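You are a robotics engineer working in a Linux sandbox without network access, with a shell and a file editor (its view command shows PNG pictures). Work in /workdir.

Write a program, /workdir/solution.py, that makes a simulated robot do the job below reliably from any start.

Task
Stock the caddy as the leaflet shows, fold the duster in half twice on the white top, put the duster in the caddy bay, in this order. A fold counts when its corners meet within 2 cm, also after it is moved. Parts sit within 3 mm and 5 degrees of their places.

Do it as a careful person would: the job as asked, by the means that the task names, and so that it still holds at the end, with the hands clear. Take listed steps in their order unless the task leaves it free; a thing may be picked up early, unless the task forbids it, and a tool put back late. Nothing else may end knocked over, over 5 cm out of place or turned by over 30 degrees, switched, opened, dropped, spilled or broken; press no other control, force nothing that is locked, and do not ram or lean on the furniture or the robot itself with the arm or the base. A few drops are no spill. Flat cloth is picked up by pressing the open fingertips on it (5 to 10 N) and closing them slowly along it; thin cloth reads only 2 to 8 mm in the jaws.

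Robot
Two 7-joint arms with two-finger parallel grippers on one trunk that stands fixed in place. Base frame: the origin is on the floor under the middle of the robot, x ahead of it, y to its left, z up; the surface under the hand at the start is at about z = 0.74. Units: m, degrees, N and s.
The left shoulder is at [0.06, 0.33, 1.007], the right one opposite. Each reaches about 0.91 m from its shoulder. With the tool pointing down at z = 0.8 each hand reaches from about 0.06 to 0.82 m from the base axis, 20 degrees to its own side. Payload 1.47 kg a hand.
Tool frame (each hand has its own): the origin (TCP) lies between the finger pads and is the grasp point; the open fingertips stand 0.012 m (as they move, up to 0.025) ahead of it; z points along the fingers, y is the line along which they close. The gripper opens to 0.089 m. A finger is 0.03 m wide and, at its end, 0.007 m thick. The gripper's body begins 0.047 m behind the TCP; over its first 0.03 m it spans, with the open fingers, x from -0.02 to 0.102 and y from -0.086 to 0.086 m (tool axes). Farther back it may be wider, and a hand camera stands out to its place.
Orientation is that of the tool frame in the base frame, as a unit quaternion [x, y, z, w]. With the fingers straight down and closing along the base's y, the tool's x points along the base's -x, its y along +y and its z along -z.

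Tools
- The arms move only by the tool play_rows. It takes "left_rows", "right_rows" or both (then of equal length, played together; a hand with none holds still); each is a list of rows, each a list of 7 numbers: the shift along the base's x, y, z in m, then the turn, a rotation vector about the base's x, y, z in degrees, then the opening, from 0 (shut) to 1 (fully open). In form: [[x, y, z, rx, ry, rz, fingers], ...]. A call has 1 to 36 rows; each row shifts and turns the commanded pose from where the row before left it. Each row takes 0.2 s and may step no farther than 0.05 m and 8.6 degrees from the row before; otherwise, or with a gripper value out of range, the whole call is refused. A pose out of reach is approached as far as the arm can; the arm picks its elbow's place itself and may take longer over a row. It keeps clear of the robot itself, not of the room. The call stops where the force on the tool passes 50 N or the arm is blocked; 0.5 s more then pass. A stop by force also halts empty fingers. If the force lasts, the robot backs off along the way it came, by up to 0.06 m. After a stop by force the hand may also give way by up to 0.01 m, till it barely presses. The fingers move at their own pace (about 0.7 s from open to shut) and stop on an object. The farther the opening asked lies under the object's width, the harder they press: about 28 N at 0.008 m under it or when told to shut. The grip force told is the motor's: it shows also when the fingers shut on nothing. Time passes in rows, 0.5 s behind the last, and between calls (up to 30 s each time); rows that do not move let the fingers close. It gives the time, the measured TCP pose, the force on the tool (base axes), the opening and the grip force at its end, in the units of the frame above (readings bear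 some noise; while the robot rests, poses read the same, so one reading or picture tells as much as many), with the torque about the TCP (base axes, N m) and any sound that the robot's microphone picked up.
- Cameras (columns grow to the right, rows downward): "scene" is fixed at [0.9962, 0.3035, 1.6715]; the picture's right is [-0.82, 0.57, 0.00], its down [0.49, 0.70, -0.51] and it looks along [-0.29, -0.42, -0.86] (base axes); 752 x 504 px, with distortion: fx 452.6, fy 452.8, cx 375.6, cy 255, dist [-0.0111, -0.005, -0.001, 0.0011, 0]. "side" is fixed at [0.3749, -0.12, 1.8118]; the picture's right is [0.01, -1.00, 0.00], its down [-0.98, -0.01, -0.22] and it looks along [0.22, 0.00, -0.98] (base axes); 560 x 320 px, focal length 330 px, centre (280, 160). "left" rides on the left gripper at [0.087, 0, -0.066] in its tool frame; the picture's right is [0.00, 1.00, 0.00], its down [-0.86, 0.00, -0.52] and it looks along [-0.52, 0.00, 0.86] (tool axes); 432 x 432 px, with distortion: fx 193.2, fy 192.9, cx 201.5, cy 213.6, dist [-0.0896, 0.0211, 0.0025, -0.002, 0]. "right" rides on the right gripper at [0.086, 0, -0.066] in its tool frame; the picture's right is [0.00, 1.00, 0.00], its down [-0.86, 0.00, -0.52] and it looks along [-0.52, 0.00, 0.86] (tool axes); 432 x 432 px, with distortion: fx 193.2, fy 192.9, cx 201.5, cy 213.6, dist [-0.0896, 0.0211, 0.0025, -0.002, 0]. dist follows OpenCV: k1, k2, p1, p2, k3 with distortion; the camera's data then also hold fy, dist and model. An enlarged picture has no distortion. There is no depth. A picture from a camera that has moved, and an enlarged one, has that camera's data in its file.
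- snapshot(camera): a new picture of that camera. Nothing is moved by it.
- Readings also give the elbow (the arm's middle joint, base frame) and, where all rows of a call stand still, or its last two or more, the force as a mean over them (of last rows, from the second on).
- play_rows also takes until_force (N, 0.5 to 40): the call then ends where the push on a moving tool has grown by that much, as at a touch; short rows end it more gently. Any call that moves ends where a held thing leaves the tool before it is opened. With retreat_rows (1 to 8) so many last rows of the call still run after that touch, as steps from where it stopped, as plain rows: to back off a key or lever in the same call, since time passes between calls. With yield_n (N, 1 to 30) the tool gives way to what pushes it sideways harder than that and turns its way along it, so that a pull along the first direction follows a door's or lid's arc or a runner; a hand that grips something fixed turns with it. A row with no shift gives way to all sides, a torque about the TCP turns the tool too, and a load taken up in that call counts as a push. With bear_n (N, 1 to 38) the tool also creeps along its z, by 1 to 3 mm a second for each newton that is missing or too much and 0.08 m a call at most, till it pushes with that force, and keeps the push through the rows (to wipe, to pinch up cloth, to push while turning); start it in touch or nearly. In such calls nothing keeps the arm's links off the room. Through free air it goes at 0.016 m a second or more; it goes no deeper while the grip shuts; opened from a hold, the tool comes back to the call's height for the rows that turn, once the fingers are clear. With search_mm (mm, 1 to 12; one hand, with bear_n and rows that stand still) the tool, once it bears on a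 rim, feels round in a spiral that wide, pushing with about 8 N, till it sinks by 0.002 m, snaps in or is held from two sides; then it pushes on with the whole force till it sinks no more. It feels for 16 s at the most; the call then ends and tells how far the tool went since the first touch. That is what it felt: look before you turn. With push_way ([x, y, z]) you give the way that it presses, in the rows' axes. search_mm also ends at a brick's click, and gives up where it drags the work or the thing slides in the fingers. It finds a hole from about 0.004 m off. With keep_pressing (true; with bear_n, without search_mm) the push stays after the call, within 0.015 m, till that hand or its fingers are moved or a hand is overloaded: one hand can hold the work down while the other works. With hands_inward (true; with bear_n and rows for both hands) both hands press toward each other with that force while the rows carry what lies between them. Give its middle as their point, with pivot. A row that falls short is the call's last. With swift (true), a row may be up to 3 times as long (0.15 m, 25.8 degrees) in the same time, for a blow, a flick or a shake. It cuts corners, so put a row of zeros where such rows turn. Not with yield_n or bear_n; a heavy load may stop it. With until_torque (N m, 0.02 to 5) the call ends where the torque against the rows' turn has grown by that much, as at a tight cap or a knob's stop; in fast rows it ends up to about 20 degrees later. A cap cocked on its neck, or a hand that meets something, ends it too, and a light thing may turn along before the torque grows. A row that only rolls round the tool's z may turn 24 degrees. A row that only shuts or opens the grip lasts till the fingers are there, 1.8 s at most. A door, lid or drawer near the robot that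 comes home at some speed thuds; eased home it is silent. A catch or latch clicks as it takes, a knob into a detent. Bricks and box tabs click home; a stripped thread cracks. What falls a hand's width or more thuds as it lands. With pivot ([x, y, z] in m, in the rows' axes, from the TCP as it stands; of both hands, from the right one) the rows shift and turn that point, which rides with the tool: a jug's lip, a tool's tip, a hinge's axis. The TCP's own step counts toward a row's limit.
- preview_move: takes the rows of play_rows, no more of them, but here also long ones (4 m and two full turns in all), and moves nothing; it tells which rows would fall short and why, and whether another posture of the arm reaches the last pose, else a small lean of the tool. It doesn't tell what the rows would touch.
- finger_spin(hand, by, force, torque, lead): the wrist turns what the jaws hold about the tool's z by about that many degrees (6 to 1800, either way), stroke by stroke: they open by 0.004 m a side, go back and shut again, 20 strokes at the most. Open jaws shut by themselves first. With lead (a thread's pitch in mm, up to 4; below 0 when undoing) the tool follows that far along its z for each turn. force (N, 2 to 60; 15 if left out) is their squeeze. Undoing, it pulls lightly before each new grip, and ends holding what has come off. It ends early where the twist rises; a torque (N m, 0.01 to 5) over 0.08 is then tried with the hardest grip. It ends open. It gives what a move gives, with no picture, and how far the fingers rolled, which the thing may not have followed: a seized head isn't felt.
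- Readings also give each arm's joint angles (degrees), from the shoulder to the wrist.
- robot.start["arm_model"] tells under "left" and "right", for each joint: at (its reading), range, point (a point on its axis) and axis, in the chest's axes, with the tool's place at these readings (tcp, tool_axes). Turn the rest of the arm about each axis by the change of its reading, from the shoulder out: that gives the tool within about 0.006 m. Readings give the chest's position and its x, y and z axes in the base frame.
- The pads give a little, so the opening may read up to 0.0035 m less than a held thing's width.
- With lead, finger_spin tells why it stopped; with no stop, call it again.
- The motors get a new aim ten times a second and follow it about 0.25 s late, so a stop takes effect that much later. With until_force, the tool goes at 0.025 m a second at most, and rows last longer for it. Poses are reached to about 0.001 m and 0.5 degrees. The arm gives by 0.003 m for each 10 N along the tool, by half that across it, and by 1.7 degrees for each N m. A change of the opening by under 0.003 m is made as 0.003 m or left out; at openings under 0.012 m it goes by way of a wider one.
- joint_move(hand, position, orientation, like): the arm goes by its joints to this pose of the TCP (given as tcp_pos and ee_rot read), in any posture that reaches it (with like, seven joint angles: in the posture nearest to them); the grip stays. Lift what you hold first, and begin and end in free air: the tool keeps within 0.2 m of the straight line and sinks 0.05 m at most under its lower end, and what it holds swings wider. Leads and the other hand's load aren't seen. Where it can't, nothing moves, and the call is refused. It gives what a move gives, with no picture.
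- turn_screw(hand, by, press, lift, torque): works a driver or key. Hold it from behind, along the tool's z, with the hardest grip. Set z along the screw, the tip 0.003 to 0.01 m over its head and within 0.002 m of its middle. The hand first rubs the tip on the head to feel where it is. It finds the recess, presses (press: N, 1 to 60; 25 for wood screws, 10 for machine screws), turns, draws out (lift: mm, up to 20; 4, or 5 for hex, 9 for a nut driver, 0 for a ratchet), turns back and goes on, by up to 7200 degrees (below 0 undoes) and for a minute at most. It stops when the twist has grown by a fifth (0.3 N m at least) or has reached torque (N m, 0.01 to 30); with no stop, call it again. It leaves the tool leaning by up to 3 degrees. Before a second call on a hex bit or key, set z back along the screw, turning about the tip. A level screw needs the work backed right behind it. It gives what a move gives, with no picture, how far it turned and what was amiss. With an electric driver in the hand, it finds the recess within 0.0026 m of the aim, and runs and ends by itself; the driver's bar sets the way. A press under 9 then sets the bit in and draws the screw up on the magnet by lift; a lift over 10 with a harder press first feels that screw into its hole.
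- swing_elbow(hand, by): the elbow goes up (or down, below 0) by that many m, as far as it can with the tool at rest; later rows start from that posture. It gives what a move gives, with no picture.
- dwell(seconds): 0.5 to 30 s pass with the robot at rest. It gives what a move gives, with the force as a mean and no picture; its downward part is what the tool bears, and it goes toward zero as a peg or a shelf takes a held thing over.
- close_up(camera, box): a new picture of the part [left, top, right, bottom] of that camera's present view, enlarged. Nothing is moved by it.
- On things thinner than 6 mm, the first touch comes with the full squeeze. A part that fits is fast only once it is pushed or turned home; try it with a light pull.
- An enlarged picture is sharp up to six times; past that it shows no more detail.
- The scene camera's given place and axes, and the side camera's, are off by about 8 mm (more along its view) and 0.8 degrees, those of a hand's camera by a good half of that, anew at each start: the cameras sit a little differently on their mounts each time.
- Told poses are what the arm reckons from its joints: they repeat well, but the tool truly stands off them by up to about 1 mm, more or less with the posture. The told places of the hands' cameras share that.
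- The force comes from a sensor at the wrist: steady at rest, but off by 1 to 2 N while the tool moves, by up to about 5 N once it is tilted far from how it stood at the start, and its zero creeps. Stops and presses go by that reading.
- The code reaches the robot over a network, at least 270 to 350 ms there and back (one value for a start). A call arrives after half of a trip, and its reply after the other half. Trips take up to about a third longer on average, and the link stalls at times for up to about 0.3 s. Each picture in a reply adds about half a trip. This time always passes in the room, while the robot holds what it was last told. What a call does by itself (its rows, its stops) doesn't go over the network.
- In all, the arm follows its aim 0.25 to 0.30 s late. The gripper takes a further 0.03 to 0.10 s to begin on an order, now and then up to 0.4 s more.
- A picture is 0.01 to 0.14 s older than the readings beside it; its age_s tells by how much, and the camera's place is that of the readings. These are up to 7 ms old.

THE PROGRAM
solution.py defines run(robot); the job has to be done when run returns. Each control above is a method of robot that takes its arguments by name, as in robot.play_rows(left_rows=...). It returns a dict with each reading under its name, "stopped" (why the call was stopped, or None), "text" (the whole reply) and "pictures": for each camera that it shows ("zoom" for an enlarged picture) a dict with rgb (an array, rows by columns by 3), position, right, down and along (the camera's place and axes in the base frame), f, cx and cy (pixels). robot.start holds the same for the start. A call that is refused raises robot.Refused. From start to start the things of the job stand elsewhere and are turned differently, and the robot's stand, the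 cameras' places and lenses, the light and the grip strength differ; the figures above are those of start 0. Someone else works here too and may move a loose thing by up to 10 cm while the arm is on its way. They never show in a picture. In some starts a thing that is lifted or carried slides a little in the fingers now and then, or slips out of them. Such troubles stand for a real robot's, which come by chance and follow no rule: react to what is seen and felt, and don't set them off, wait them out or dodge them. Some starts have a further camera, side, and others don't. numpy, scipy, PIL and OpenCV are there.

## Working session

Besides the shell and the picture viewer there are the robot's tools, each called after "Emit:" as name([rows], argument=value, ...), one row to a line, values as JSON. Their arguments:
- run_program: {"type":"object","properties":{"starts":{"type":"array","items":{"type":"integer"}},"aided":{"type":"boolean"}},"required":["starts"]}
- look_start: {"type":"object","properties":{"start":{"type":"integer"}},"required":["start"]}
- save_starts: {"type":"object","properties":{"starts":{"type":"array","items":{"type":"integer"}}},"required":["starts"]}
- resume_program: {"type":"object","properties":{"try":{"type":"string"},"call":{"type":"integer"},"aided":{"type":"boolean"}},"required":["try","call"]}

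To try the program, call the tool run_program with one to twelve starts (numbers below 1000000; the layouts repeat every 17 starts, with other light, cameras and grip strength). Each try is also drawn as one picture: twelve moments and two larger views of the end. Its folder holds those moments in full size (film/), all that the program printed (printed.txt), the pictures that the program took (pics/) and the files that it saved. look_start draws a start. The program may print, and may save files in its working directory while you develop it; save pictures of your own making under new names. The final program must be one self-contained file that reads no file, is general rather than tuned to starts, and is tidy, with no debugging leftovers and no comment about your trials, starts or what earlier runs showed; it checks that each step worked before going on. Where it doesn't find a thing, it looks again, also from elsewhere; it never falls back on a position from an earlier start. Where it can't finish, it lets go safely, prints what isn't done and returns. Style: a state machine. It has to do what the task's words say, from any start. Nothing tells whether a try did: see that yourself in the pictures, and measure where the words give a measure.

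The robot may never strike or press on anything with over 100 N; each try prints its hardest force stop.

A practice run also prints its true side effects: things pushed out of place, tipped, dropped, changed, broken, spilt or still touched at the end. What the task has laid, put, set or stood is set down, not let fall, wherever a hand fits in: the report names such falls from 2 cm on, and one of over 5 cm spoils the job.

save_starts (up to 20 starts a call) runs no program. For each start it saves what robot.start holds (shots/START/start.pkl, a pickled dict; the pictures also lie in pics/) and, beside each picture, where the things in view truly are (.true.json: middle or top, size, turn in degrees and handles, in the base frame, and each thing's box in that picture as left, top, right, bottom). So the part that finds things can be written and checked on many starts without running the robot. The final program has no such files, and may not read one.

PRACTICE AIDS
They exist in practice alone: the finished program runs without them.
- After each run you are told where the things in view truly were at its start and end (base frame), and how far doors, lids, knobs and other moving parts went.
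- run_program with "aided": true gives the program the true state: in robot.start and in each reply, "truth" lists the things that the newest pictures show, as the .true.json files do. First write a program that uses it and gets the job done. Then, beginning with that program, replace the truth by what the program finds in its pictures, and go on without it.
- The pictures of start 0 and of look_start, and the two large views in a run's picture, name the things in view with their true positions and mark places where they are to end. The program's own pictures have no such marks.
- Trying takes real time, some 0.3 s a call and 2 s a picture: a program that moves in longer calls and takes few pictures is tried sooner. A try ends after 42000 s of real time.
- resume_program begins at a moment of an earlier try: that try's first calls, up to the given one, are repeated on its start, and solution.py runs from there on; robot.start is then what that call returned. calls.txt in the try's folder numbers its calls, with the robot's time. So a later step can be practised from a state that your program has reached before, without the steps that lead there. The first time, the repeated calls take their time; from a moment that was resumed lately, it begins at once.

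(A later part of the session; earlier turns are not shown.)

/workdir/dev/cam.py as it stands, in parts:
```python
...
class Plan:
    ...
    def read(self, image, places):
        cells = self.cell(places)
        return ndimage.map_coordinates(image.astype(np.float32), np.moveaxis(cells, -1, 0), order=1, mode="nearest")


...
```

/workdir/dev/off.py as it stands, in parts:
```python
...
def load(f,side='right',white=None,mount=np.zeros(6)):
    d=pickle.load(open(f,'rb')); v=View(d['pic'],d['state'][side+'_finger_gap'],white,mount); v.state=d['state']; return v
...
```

View /workdir/v/a.png

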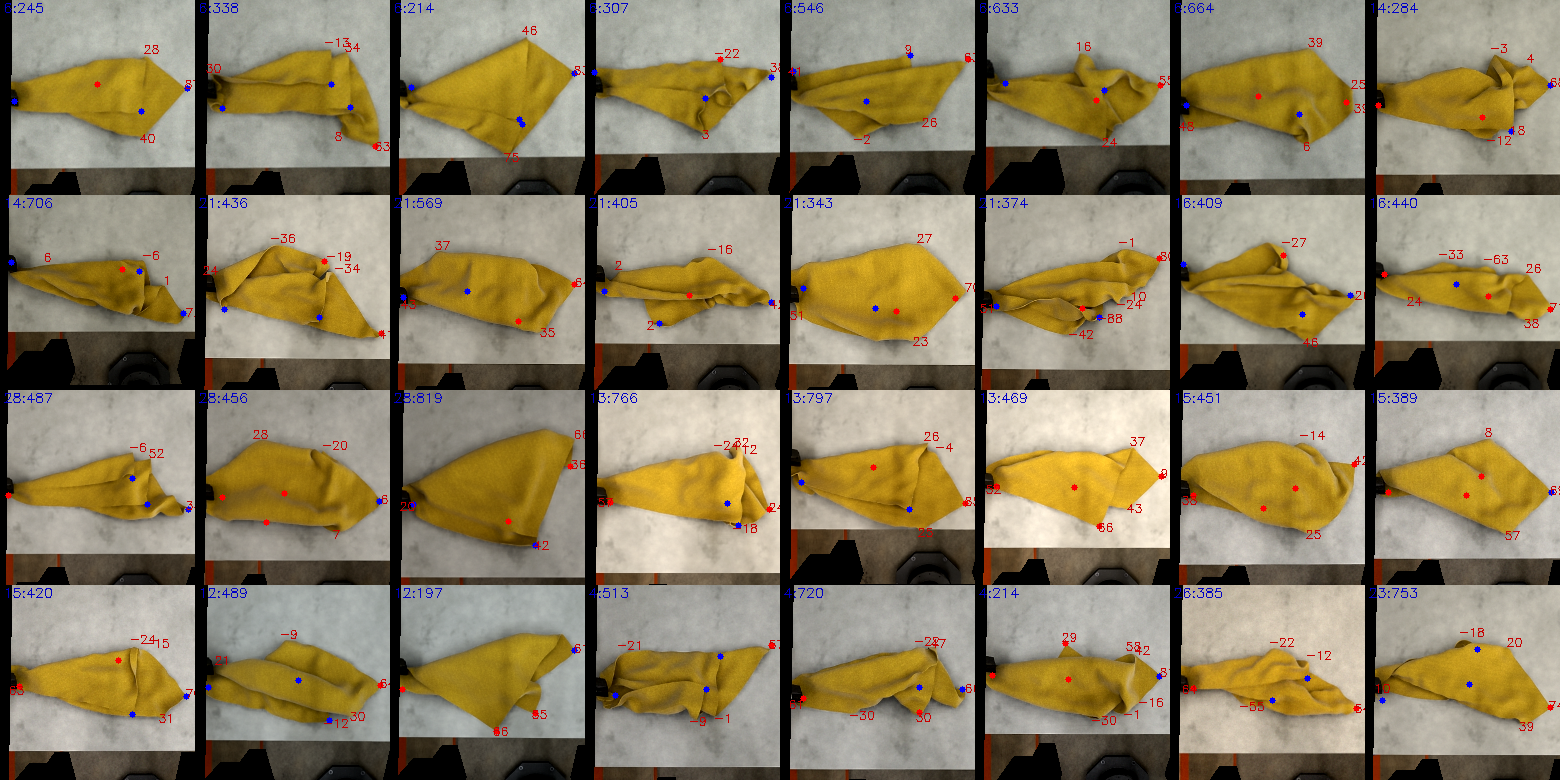

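```bash
cd /workdir/dev; ls ../runs/041_start8 ../runs/043_start4; f=$(ls ../runs/041_start8/*.py 2>/dev/null | head -1); [ -n "$f" ] && awk '/def pinch/,/def release/' $f; awk '/^232 pic/,/^277 pic/' ../runs/043_start4/log.txt | sed 's/J\[[^]]*\]//g; s/F\[[^]]*\]//g' | cut -c1-150 | head -70
```

```text
../runs/041_start8:
c
calls.txt
film
film.png
log.txt
pics
printed.txt
solution.py

../runs/043_start4:
c
calls.txt
film
film.png
log.txt
pics
printed.txt
solution.py
    def pinch(self, outline, spots, gap, flat=True):
        """Presses the open fingertips on the cloth and closes them along it; a hand that misses tries again, wider."""
        rig = self.rig
        if self.main in spots:
            self.hover(self.main, spots[self.main], gap)
        else:
            self.bench.park(self.main)
        if self.other in spots:
            self.hover(self.other, spots[self.other], gap)
        for side, spot in spots.items():
            agreement = outline.agreement(rig.look(side), spot[0])
            note("pinch", side, spot[0][:2], spot[1], spot[2], agreement)
            if agreement < (0.85 if flat else 0.6):
                raise Trouble("the duster was no longer where it had been seen")
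        for wider in (0.0, 0.008, 0.016):
            if wider:
                rig.move(**{side: [(rig.pos(side) + 0.012 * UP, None, gap + wider)] for side in spots}, least=3)
                places = {side: outline.foothold(place, heading(yaw + 90), gap + wider, 0.006) for side, (place, yaw, _) in spots.items()}
                spots = {side: spot if places[side] is None else (places[side], *spot[1:]) for side, spot in spots.items()}
            poses = {side: self.touch_pose(*spot, gap + wider) for side, spot in spots.items()}
            way = {side: [(tcp + 0.008 * UP, axes)] for side, (tcp, axes) in poses.items()}
            if rig.move(**way, speed=0.1, **({} if flat else dict(until_force=7))):
                for side in spots:
                    rig.go(side, *way[side], until_force=7)
            rig.move(**{side: [(None,)] for side in spots}, least=3, bear_n=8, push_way=DOWN)
            rig.move(**{side: [(None, None, 0.0)] for side in spots}, least=5, bear_n=8, push_way=DOWN)
            rig.move(**{side: [(rig.pos(side) + 0.008 * UP,)] for side in spots}, settle=2)
            spots = {side: spot for side, spot in spots.items() if not self.holds(side)}
            if not spots:
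                self.disturbed = True
                return
        raise Trouble("the fingers did not get hold of the duster")

    def release(self, sides, gap, back=0.0):
def pinch(rig, side, xy, yaw, lean=0, gap=0.05, top=0.74):
    ax = tool_axes(yaw, lean)
    rig.travel(side, at_height(xy, top + 0.10), ax, gap, 0.93)
    rig.go(side, (at_height(xy, top + 0.04),))
    rig.go(side, (at_height(xy, top + 0.005),), until_force=4)
    rig.go(side, (None, None, 0.0), least=8, bear_n=6)
def side_look(rig, side, target, yaw, dist=0.4, lean=110):
    rig.travel(side, *aim_pose(np.array(target), dist, yaw, lean), None, 0.95)
    return rig.look(side)
def fwd(axes, deg): return turn([0, -deg, 0]) @ axes
def touch_tcp(xy, ax, gap, top=0.74):
    tip = tip_length(gap)
    lean = abs(ax[2, 0])
    off = ax @ [-0.014 * np.sign(ax[2, 0]) * min(1, lean / 0.2), 0, tip]
    return at_height(xy, top) - off
def pinch2(rig, gap=0.04, rows=6, force=6, **spots):
    goal = {s: (touch_tcp(xy, ax, gap), ax) for s, (xy, ax) in spots.items()}
    for s, (p, ax) in goal.items():
        rig.travel(s, p + 0.07 * UP, ax, gap, 0.93)
    for s, (p, ax) in goal.items():
        rig.go(s, (p + 0.012 * UP,))
        rig.go(s, (p - 0.01 * UP,), until_force=4)
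        rig.go(s, (None, None, 0.0), least=rows, bear_n=force, push_way=[0, 0, -1])
        rig.grip(s, 0.0)
        rig.go(s, (rig.pos(s) + 0.006 * UP,))
def top_view(rig, b, side='right', at=(0.67, 0.0)):
    rig.travel(side, *eye_pose([at[0] - 0.03, at[1], 1.08], 0), FULL_GAP, 0.95); rig.look(side, around([at[0], at[1], 0.74], 0.27))
def pinch3(rig, side, corner, along, across, ax, gap=0.028, inset=0.008, depth=0.016, rows=5, force=6):
    """closes along `along` (pointing into the cloth); inner finger stays."""
    lean = abs(ax[2, 0]) > 0.05
    mid = corner + (inset + gap / 2) * along + across * (depth - (0.006 if lean else 0.015))
    p = touch_tcp(mid, ax, gap)
    rig.travel(side, p + 0.07 * UP, ax, gap, 0.93)
    rig.go(side, (p + 0.012 * UP,))
    rig.go(side, (p - 0.01 * UP,), until_force=4)
    rig.go(side, (rig.pos(side) + along * gap / 2, None, 0.0), least=rows, bear_n=force, push_way=[0, 0, -1])
    rig.go(side, (rig.pos(side) + 0.008 * UP,), settle=2)
def dirs(i, j, k):
    c = own(); return c[i], unit(at_height(c[j] - c[i], 0)), unit(at_height(c[k] - c[i], 0))
def pinch4(rig, side, corner, along, across, ax, gap=0.036, inset=0.005, depth=0.022, force=6, keep=0.5):
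    lean = abs(ax[2, 0]) > 0.05
    mid = corner + (inset + gap / 2) * along + across * (depth - (0.006 if lean else 0.015))
    p = touch_tcp(mid, ax, gap)
    rig.travel(side, p + 0.07 * UP, ax, gap, 0.93)
    rig.go(side, (p + 0.012 * UP,))
    rig.go(side, (p - 0.01 * UP,), until_force=4)
    rig.go(side, (rig.pos(side) + along * (gap - 0.013) * keep, None, 0.013), least=3, bear_n=force, push_way=[0, 0, -1])
    rig.go(side, (None, None, 0.0), bear_n=force, push_way=[0, 0, -1])
    rig.go(side, (rig.pos(side) + 0.008 * UP,))
def both(rig, y, *way, mid=0.03, **kw):
    return rig.move(left=[([x, mid + y, z], fwd(tool_axes(90, 0), l)) for x, z, l in way], right=[([x, mid - y, z], fwd(tool_axes(-90, 0), l)) for x, z, l in way], **kw)
def pinch5(rig, gap=0.044, force=8, **spots):
    goal = {s: (touch_tcp(xy, ax, gap), ax) for s, (xy, ax) in spots.items()}
    for s, (p, ax) in goal.items():
        rig.travel(s, p + 0.07 * UP, ax, gap, 0.93)
    rig.move(**{s: [(p + 0.008 * UP, ax)] for s, (p, ax) in goal.items()}, speed=0.1)
    rig.move(**{s: [(None,)] for s in goal}, least=3, bear_n=force, push_way=[0, 0, -1])
    rig.move(**{s: [(None, None, 0.0)] for s in goal}, least=5, bear_n=force, push_way=[0, 0, -1])
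    rig.move(**{s: [(rig.pos(s) + 0.008 * UP,)] for s in goal}, settle=2)
def pair(mid, psi, half, lean=0, sl=0, sr=0):
    e = heading(psi + 90); F = turn(-lean * e); mid = np.array(mid, float)
    return (mid + half * e, F @ tool_axes(psi + 90, sl)), (mid - half * e, F @ tool_axes(psi - 90, sr))
def duo(rig, *poses, **kw):
    return rig.move(left=[p[0] for p in poses], right=[p[1] for p in poses], **kw)
def release(rig, gap=0.04, sides=SIDES):
232 pic right 
  # outline 0.59 True [0.7116 0.163 ] TRUE [83, 252, 284, 318, 326, 439]
  # edge 49.7942 0.3268 [[-0.159, 0.164], [-0.097, 0.167], [-0.028, 0.17], [0.009, 0.171]]
  # crisp [-0.0038 -0.0007]
233 play_ t448.1/749 |r[0.7295 0.1411 0.9737]  g88.8/0   
234 pic right 
  # tips [([0.544, 0.142], 0.86), ([0.792, -0.062], 0.71), ([0.788, 0.372], 0.71), ([0.716, 0.354], 0.23), ([0.816, -0.008], 0.2)]
  # BY PAIR
235 play_ t452.1/753 |r[0.5687 0.16   0.8426]  g46.5/0   
236 play_ t456.1/756 |l[0.7664 0.3521 0.8445]  g45.5/0   
237 pic left 
  # pinch left [0.766 0.352] 90 0 0.9382
238 pic right 
  # pinch right [0.57 0.16] -45 0 1.0
239 play_ t461.8/765 |l[0.7658 0.3521 0.7704]  g45.5/0  |r[0.5699 0.1604 0.771 ]  g46.5/0   
240 play_ t463.3/769 |l[0.7663 0.352  0.7651]  g45.9/1  |r[0.5703 0.1605 0.7653]  g46.5/1   
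241 play_ t471.1/801 |l[0.765  0.3458 0.7666]  g4.3/7  |r[0.575  0.1647 0.7669]  g2.3/28   
242 play_ t472.6/807 |l[0.7646 0.3469 0.7697]  g4.3/8  |r[0.573  0.1628 0.7673]  g2.3/28   
  # gaps [0.0043, 0.0023]
243 play_ t474.6/813 |l[0.7568 0.3433 0.8181]  g2.0/28  |r[0.5785 0.1685 0.815 ]  g2.3/28   
244 play_ t479.5/832 |l[0.5548 0.1904 1.1294]  g2.0/28  |r[ 0.5547 -0.0517  1.1299]  g2.3/28   
245 play_ t481.3/837 |l[0.5548 0.2026 1.1315]  g2.0/28  |r[ 0.5535 -0.0637  1.1304]  g2.3/27  TOUCH 
  # stretched 0.2581 TRUE [257, 263, 292, 322, 400, 405] [[0.576, -0.076, 1.097], [0.607, -0.109, 0.844], [0.589, 0.212, 0.82], [0.576, 0.216, 1.083]]
247 play_ t485.1/849 |l[0.4474 0.2167 0.9203]  g2.0/28  |r[ 0.4491 -0.041   0.9214]  g2.3/28   
248 play_ t490.0/865 |l[0.7766 0.2185 0.7754]  g2.0/28  |r[ 0.7745 -0.0414  0.7737]  g2.3/28   
249 play_ t493.2/876 |l[0.7756 0.2187 0.7739]  g39.9/0  |r[ 0.7743 -0.0415  0.7738]  g39.9/0   
250 play_ t495.4/880 |l[0.7755 0.2181 0.8532]  g39.9/0  |r[ 0.7748 -0.0412  0.8535]  g39.9/0   
251 joint t498.8/883 |l[0.4598 0.3311 1.0803]  g39.9/0   
252 joint t501.8/884 |r[ 0.4596 -0.3302  1.0805]  g39.9/0   
  # STATE FOLD_ONCE 501.8
253 play_ t505.5/887 |r[0.5022 0.0869 0.9794]  g88.8/0   
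254 pic right 
  # outline 0.85 True [0.6574 0.0805] TRUE [250, 258, 302, 338, 407, 410]
  # edge -88.3745 0.3006 [[-0.15, 0.149], [-0.153, 0.143], [-0.153, 0.141], [-0.152, 0.14]]
  # edge 2.8351 0.3376 [[-0.166, 0.168], [-0.162, 0.166], [-0.16, 0.164], [-0.159, 0.164]]
  # crisp [-0.0066 -0.0044]
  # edge 94.6062 0.2994 [[-0.144, 0.15], [-0.139, 0.15], [-0.144, 0.15], [-0.148, 0.147]]
  # edge -179.4217 0.3175 [[-0.158, 0.16], [-0.157, 0.167], [-0.155, 0.17], [-0.156, 0.174]]
  # BY EDGE
255 play_ t509.5/890 |r[ 0.5789 -0.0808  0.8427]  g43.6/0   
256 play_ t512.9/893 |l[0.5632 0.2303 0.8426]  g42.9/0   
257 pic left 
  # pinch left [0.5634 0.2306] 92.8351 0 1.0
258 pic right 
  # pinch right [ 0.5788 -0.081 ] -87.1649 0 1.0
259 play_ t515.7/896 |l[0.5638 0.2305 0.7725]  g42.9/0  |r[ 0.5788 -0.0805  0.772 ]  g43.6/0   
260 play_ t517.2/899 |l[0.5642 0.2304 0.7655]  g43.2/1  |r[ 0.5797 -0.0796  0.7655]  g44.6/1   
261 play_ t524.9/932 |l[0.5655 0.2295 0.7663]  g1.7/28  |r[ 0.5796 -0.0783  0.7668]  g2.0/9   
262 play_ t527.2/941 |l[0.5633 0.2302 0.7696]  g1.7/28  |r[ 0.5786 -0.0806  0.7692]  g1.7/8   
  # gaps [0.0017, 0.0017]
263 play_ t528.6/947 |l[0.564  0.2188 0.8188]  g1.7/28  |r[ 0.5775 -0.068   0.819 ]  g1.7/9   
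264 play_ t531.9/960 |l[0.5536 0.1625 1.1305]  g1.7/28  |r[ 0.5543 -0.1243  1.1304]  g1.3/7   
265 play_ t534.1/967 |l[0.5546 0.1997 1.1301]  g1.7/28  |r[ 0.5548 -0.1605  1.1296]  g0.0/0   ['stopped in row 2 (right hand): the held thing left the
266 play_ t537.4/977 |l[0.5544 0.2588 1.1301]  g1.7/28  |r[ 0.5541 -0.2208  1.1303]  g0.0/0   
  # stretched 0.4717 TRUE [85, 102, 153, 204, 264, 331] [[0.544, 0.208, 0.741], [0.585, 0.187, 0.812], [0.587, 0.269, 1.063], [0.613, 0.272, 0.861]]
268 play_ t541.4/992 |l[0.4478 0.3313 0.922 ]  g1.7/28  |r[ 0.4477 -0.1411  0.9209]  g0.0/0   
  # TROUBLE the duster slipped out of the fingers
269 joint t544.6/1003 |r[ 0.4593 -0.3297  1.0802]  g0.0/0   
270 play_ t552.7/1031 |l[0.6406 0.1705 0.8429]  g1.7/28   
271 play_ t554.0/1035 |l[0.6413 0.1801 0.8216]  g1.7/28   
272 play_ t556.4/1046 |l[0.6418 0.1803 0.7812]  g1.7/28   
273 play_ t558.9/1054 |l[0.6416 0.1804 0.7814]  g39.9/0   
274 play_ t561.0/1059 |l[0.6415 0.1801 0.861 ]  g39.9/0   
275 joint t564.3/1062 |l[0.4597 0.3308 1.0799]  g39.9/0   
  # STATE OPEN_OUT 564.3
276 play_ t568.0/1065 |r[0.5025 0.0788 0.9808]  g88.8/0   
277 pic right 
```

```bash
cd /workdir/dev; awk '/^616 pic/,/^649 pic/' ../runs/043_start26/log.txt | cut -c1-220; python3 t7.py 4 300 043_start26:607,616,625,637 043_start4:469,485 043_start23:320,336
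```

```text
616 pic right 
  # outline 0.25 True [ 0.6206 -0.0156] TRUE [11, 12, 15, 16, 25, 29]
  # box [ 0.6207 -0.0158] 3.015 [0.1747 0.1637] [0.1782 0.1681] 0.0048
617 play_ t1485.1/4092 |r[ 0.6211 -0.0164  0.8351] F[0.9 0.2 0.2] g80.5/0 J[25, 42, 6, 79, -5, 60, 29]  
618 pic right 
619 play_ t1487.3/4094 |r[ 0.6205 -0.0153  0.7662] F[0.7 0.7 0.6] g80.5/0 J[25, 48, 6, 81, -5, 52, 30]  
620 play_ t1488.7/4099 |r[ 0.6206 -0.0155  0.7596] F[-0.2 -0.1  3.4] g80.5/1 J[25, 48, 6, 81, -5, 51, 30]  
621 play_ t1491.3/4106 |r[ 0.5455 -0.0193  0.7595] F[2.7 0.8 4.7] g80.7/1 J[28, 36, 6, 102, -5, 41, 36]  
622 play_ t1493.6/4110 |r[ 0.5438 -0.0194  0.8453] F[0.6 0.3 0. ] g88.8/0 J[27, 28, 7, 100, -4, 52, 35]  
  # STATE STOW 1493.6
623 play_ t1495.7/4111 |r[ 0.5435 -0.0198  0.8513] F[0.8 0.7 0.5] g88.8/0 J[27, 27, 7, 100, -4, 53, 35]  
624 play_ t1497.6/4112 |r[ 0.5021 -0.0151  0.9796] F[0.3 1.2 0.1] g88.8/0 J[37, 0, 4, 124, -33, 37, 64]  
625 pic right 
  # outline 0.23 True [ 0.5507 -0.0192] TRUE [10, 15, 15, 16, 23, 25]
  # box [ 0.5507 -0.0187] -1.532 [0.1609 0.1647] [0.1677 0.1708] 0.0065
626 joint t1501.4/4115 |r[ 0.4592 -0.3303  1.0799] F[0.3 1.2 0.1] g88.8/0 J[7, -38, -6, 143, -6, 45, 5]  
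627 play_ t1503.7/4116 |l[0.46   0.3311 1.0803] F[-0.6 -0.2  0.5] g69.9/0 J[-5, -38, 4, 143, 4, 46, -4] |r[ 0.4592 -0.3303  1.0798] F[0.4 1.4 0. ] g69.7/0 J[7, -38, -6, 143, -6, 45, 5]  
628 play_ t1507.3/4117 |l[0.4566 0.1182 0.9009] F[-0.6 -0.3  0.3] g69.9/0 J[150, -29, -109, 164, 28, -67, 70] |r[ 0.4556 -0.1539  0.9015] F[-0.3  1.6 -0.4] g69.7/0 J[53, 7, -15, 169, 24, -56, 97]  
629 play_ t1509.2/4118 |l[0.4491 0.0539 0.8186] F[-0.5 -0.3  0.3] g69.9/0 J[175, -64, -127, 148, 19, -94, 58] |r[ 0.4482 -0.0883  0.8193] F[-0.3  1.7 -0.5] g69.7/0 J[61, 38, -10, 155, 35, -72, 109]  
630 play_ t1510.7/4119 |l[0.4511 0.0544 0.7915] F[-0.8 -0.1  0.5] g69.9/0 J[175, -69, -129, 145, 14, -94, 56] |r[ 0.4489 -0.0882  0.7785] F[-0.3  1.6 -0.6] g69.7/0 J[60, 49, -9, 150, 34, -77, 113]  ['left hand out of rea
631 play_ t1514.4/4121 |l[0.451  0.0545 0.7917] F[-0.7 -0.1  0.5] g0.0/22 J[175, -69, -129, 145, 14, -94, 56] |r[ 0.449  -0.0883  0.7784] F[-0.3  1.6 -0.7] g0.0/22 J[60, 49, -9, 150, 34, -77, 113]  
  # gaps [0.0, 0.0]
  # TROUBLE the fingers did not get hold of all layers
632 play_ t1515.7/4122 |l[0.4504 0.0545 0.8604] F[-0.8 -0.5  0.2] g0.0/23 J[168, -59, -117, 151, 26, -90, 54]  
633 joint t1520.1/4125 |l[0.4598 0.3315 1.0801] F[-0.5 -0.2  0.2] g0.0/23 J[-5, -38, 4, 143, 4, 45, -4]  
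634 play_ t1521.4/4126 |r[ 0.4486 -0.0888  0.8604] F[-0.3  1.6 -0.9] g0.0/24 J[61, 28, -9, 158, 36, -68, 103]  
635 joint t1524.6/4128 |r[ 0.4597 -0.3309  1.0809] F[0.7 1.  0.4] g0.0/23 J[7, -38, -6, 143, -6, 45, 5]  
  # STATE STOW 1524.6
636 play_ t1528.0/4130 |r[ 0.5015 -0.0189  0.9799] F[0.4 1.  0.3] g88.3/0 J[4, 0, 37, 124, -31, 37, 62]  
637 pic right 
  # outline 0.23 True [ 0.5506 -0.0193] TRUE [10, 15, 15, 16, 23, 25]
  # box [ 0.5502 -0.0188] -1.492 [0.1612 0.1645] [0.1678 0.1706] 0.0061
638 joint t1531.9/4133 |r[ 0.4597 -0.33    1.0801] F[0.5 0.9 0.1] g88.3/0 J[-2, -38, 1, 143, 2, 45, -1]  
639 play_ t1533.6/4133 |l[0.4599 0.3308 1.0803] F[-0.5 -0.2  0.7] g69.9/0 J[-5, -38, 4, 143, 4, 45, -4] |r[ 0.4597 -0.3301  1.0801] F[0.5 0.9 0.2] g70.4/0 J[-2, -38, 1, 143, 2, 45, -1]  
640 play_ t1537.3/4135 |l[0.4563 0.1186 0.9002] F[-0.7 -0.2  0.5] g69.9/0 J[157, -22, -117, 165, 24, -65, 79] |r[ 0.4548 -0.1537  0.9018] F[-0.2  1.5 -0.8] g70.4/0 J[65, 8, -28, 169, 24, -55, 98]  
641 play_ t1539.2/4136 |l[0.4493 0.0533 0.8187] F[-0.7  0.   0.8] g69.9/0 J[175, -63, -127, 148, 20, -93, 58] |r[ 0.4487 -0.0882  0.8186] F[-0.3  1.3 -0.7] g70.4/0 J[71, 40, -20, 156, 33, -69, 116]  
642 play_ t1540.7/4137 |l[0.4513 0.0542 0.7927] F[-0.8 -0.2  0.3] g69.9/0 J[175, -69, -129, 145, 15, -95, 56] |r[ 0.4484 -0.0885  0.7784] F[-0.4  1.7 -0.8] g70.4/0 J[69, 50, -18, 152, 33, -73, 120]  ['left hand out of re
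643 play_ t1544.4/4139 |l[0.4512 0.0543 0.7928] F[-0.8 -0.2  0.2] g0.0/22 J[175, -69, -129, 145, 15, -95, 56] |r[ 0.4487 -0.0885  0.7791] F[-0.3  1.8 -0.7] g0.0/22 J[69, 50, -18, 152, 33, -73, 120]  
  # gaps [0.0, 0.0]
  # TROUBLE the fingers did not get hold of all layers
644 play_ t1545.7/4140 |l[0.4512 0.0544 0.8602] F[-0.5 -0.1  0.5] g0.0/21 J[169, -59, -117, 151, 26, -90, 54]  
645 joint t1550.2/4143 |l[0.4597 0.331  1.0798] F[-0.7 -0.4  0.5] g0.0/22 J[-5, -38, 4, 143, 4, 45, -3]  
646 play_ t1551.5/4144 |r[ 0.4488 -0.0887  0.8603] F[-0.6  1.4 -0.8] g0.0/23 J[74, 29, -22, 159, 34, -64, 110]  
647 joint t1554.8/4146 |r[ 0.4596 -0.3305  1.0802] F[ 0.6  0.9 -0.1] g0.0/23 J[7, -38, -5, 143, -6, 45, 5]  
  # STATE OPEN_OUT 1554.8
648 play_ t1557.4/4147 |r[ 0.5016 -0.0187  0.98  ] F[0.5 1.  0.2] g88.3/0 J[4, -1, 36, 124, -31, 37, 62]  
649 pic right 
```

View /workdir/v/a.png

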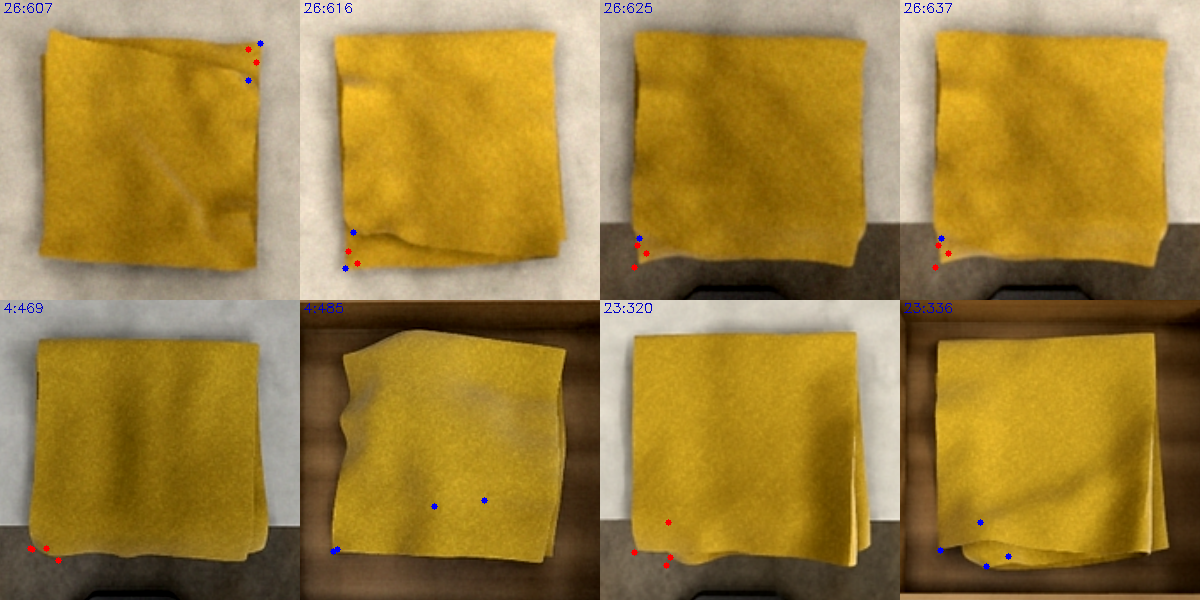

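```bash
cd /workdir/dev; cat > sw.py <<'E'
import sys,glob,re,pickle,numpy as np,ast,itertools,math
for d in sorted(sum((glob.glob(f'/workdir/runs/{a}_*') for a in sys.argv[1].split(',')),[])):
    st='';pic=0
    try: L=open(d+'/log.txt').read().split('\n')
    except: continue
    for i,l in enumerate(L):
        m=re.match(r'(\d+) pic right',l)
        if m: pic=int(m.group(1))
        if '# STATE' in l: st=l.split()[2]
        if '# gaps' in l: g=l[9:]
        if '# over bay' in l and '[[' in l:
            c=np.array([x for x in pickle.load(open(f'{d}/c/m{pic:03d}.pkl','rb'))['truth'] if x['name']=='duster'][0]['own_corners'])
            h=np.array(ast.literal_eval(l[l.index('[['):]))
            print(d.split('/')[-1],pic,np.round(1e3*(c[:,[0,2]]-[0.4965,0.74])).astype(int).tolist(),g,'hang z',np.round(1e3*(h[:,2]-0.94)).astype(int).tolist())
E
python3 sw.py 036,037,038,039,040,041,042,043 | sed 's/, /,/g'
```

```text
042_start7 307 [[-28,-7],[-22,-6],[-24,1],[-29,-6]] [0.0049,0.0152] hang z [7,3,7,9]
043_start12 360 [[-31,4],[-10,-3],[-23,-12],[-24,-5]] [0.0035,0.004] hang z [20,-72,4,5]
043_start13 604 [[-28,4],[-19,-5],[-35,-22],[-21,-2]] [0.0052,0.0044] hang z [6,1,1,2]
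043_start14 567 [[-16,-7],[-2,1],[-7,-1],[-26,7]] [0.0032,0.0044] hang z [5,-6,2,20]
043_start23 320 [[-29,-30],[-3,-5],[-26,-7],[-35,-23]] [0.0048,0.0048] hang z [-15,-7,4,3]
043_start25 445 [[-25,-7],[-41,-13],[-29,-26],[-16,-4]] [0.004,0.0036] hang z [5,11,-9,0]
043_start28 669 [[-39,-23],[-13,-6],[-21,-15],[-18,-26]] [0.0052,0.0048] hang z [2,1,-7,-18]
043_start4 469 [[-19,-7],[-20,-9],[-28,-27],[-19,-12]] [0.004,0.0135] hang z [2,-1,-82,-139]
043_start6 486 [[-18,-22],[4,12],[-30,-9],[-27,-16]] [0.0036,0.0155] hang z [-108,-24,11,-2]
```

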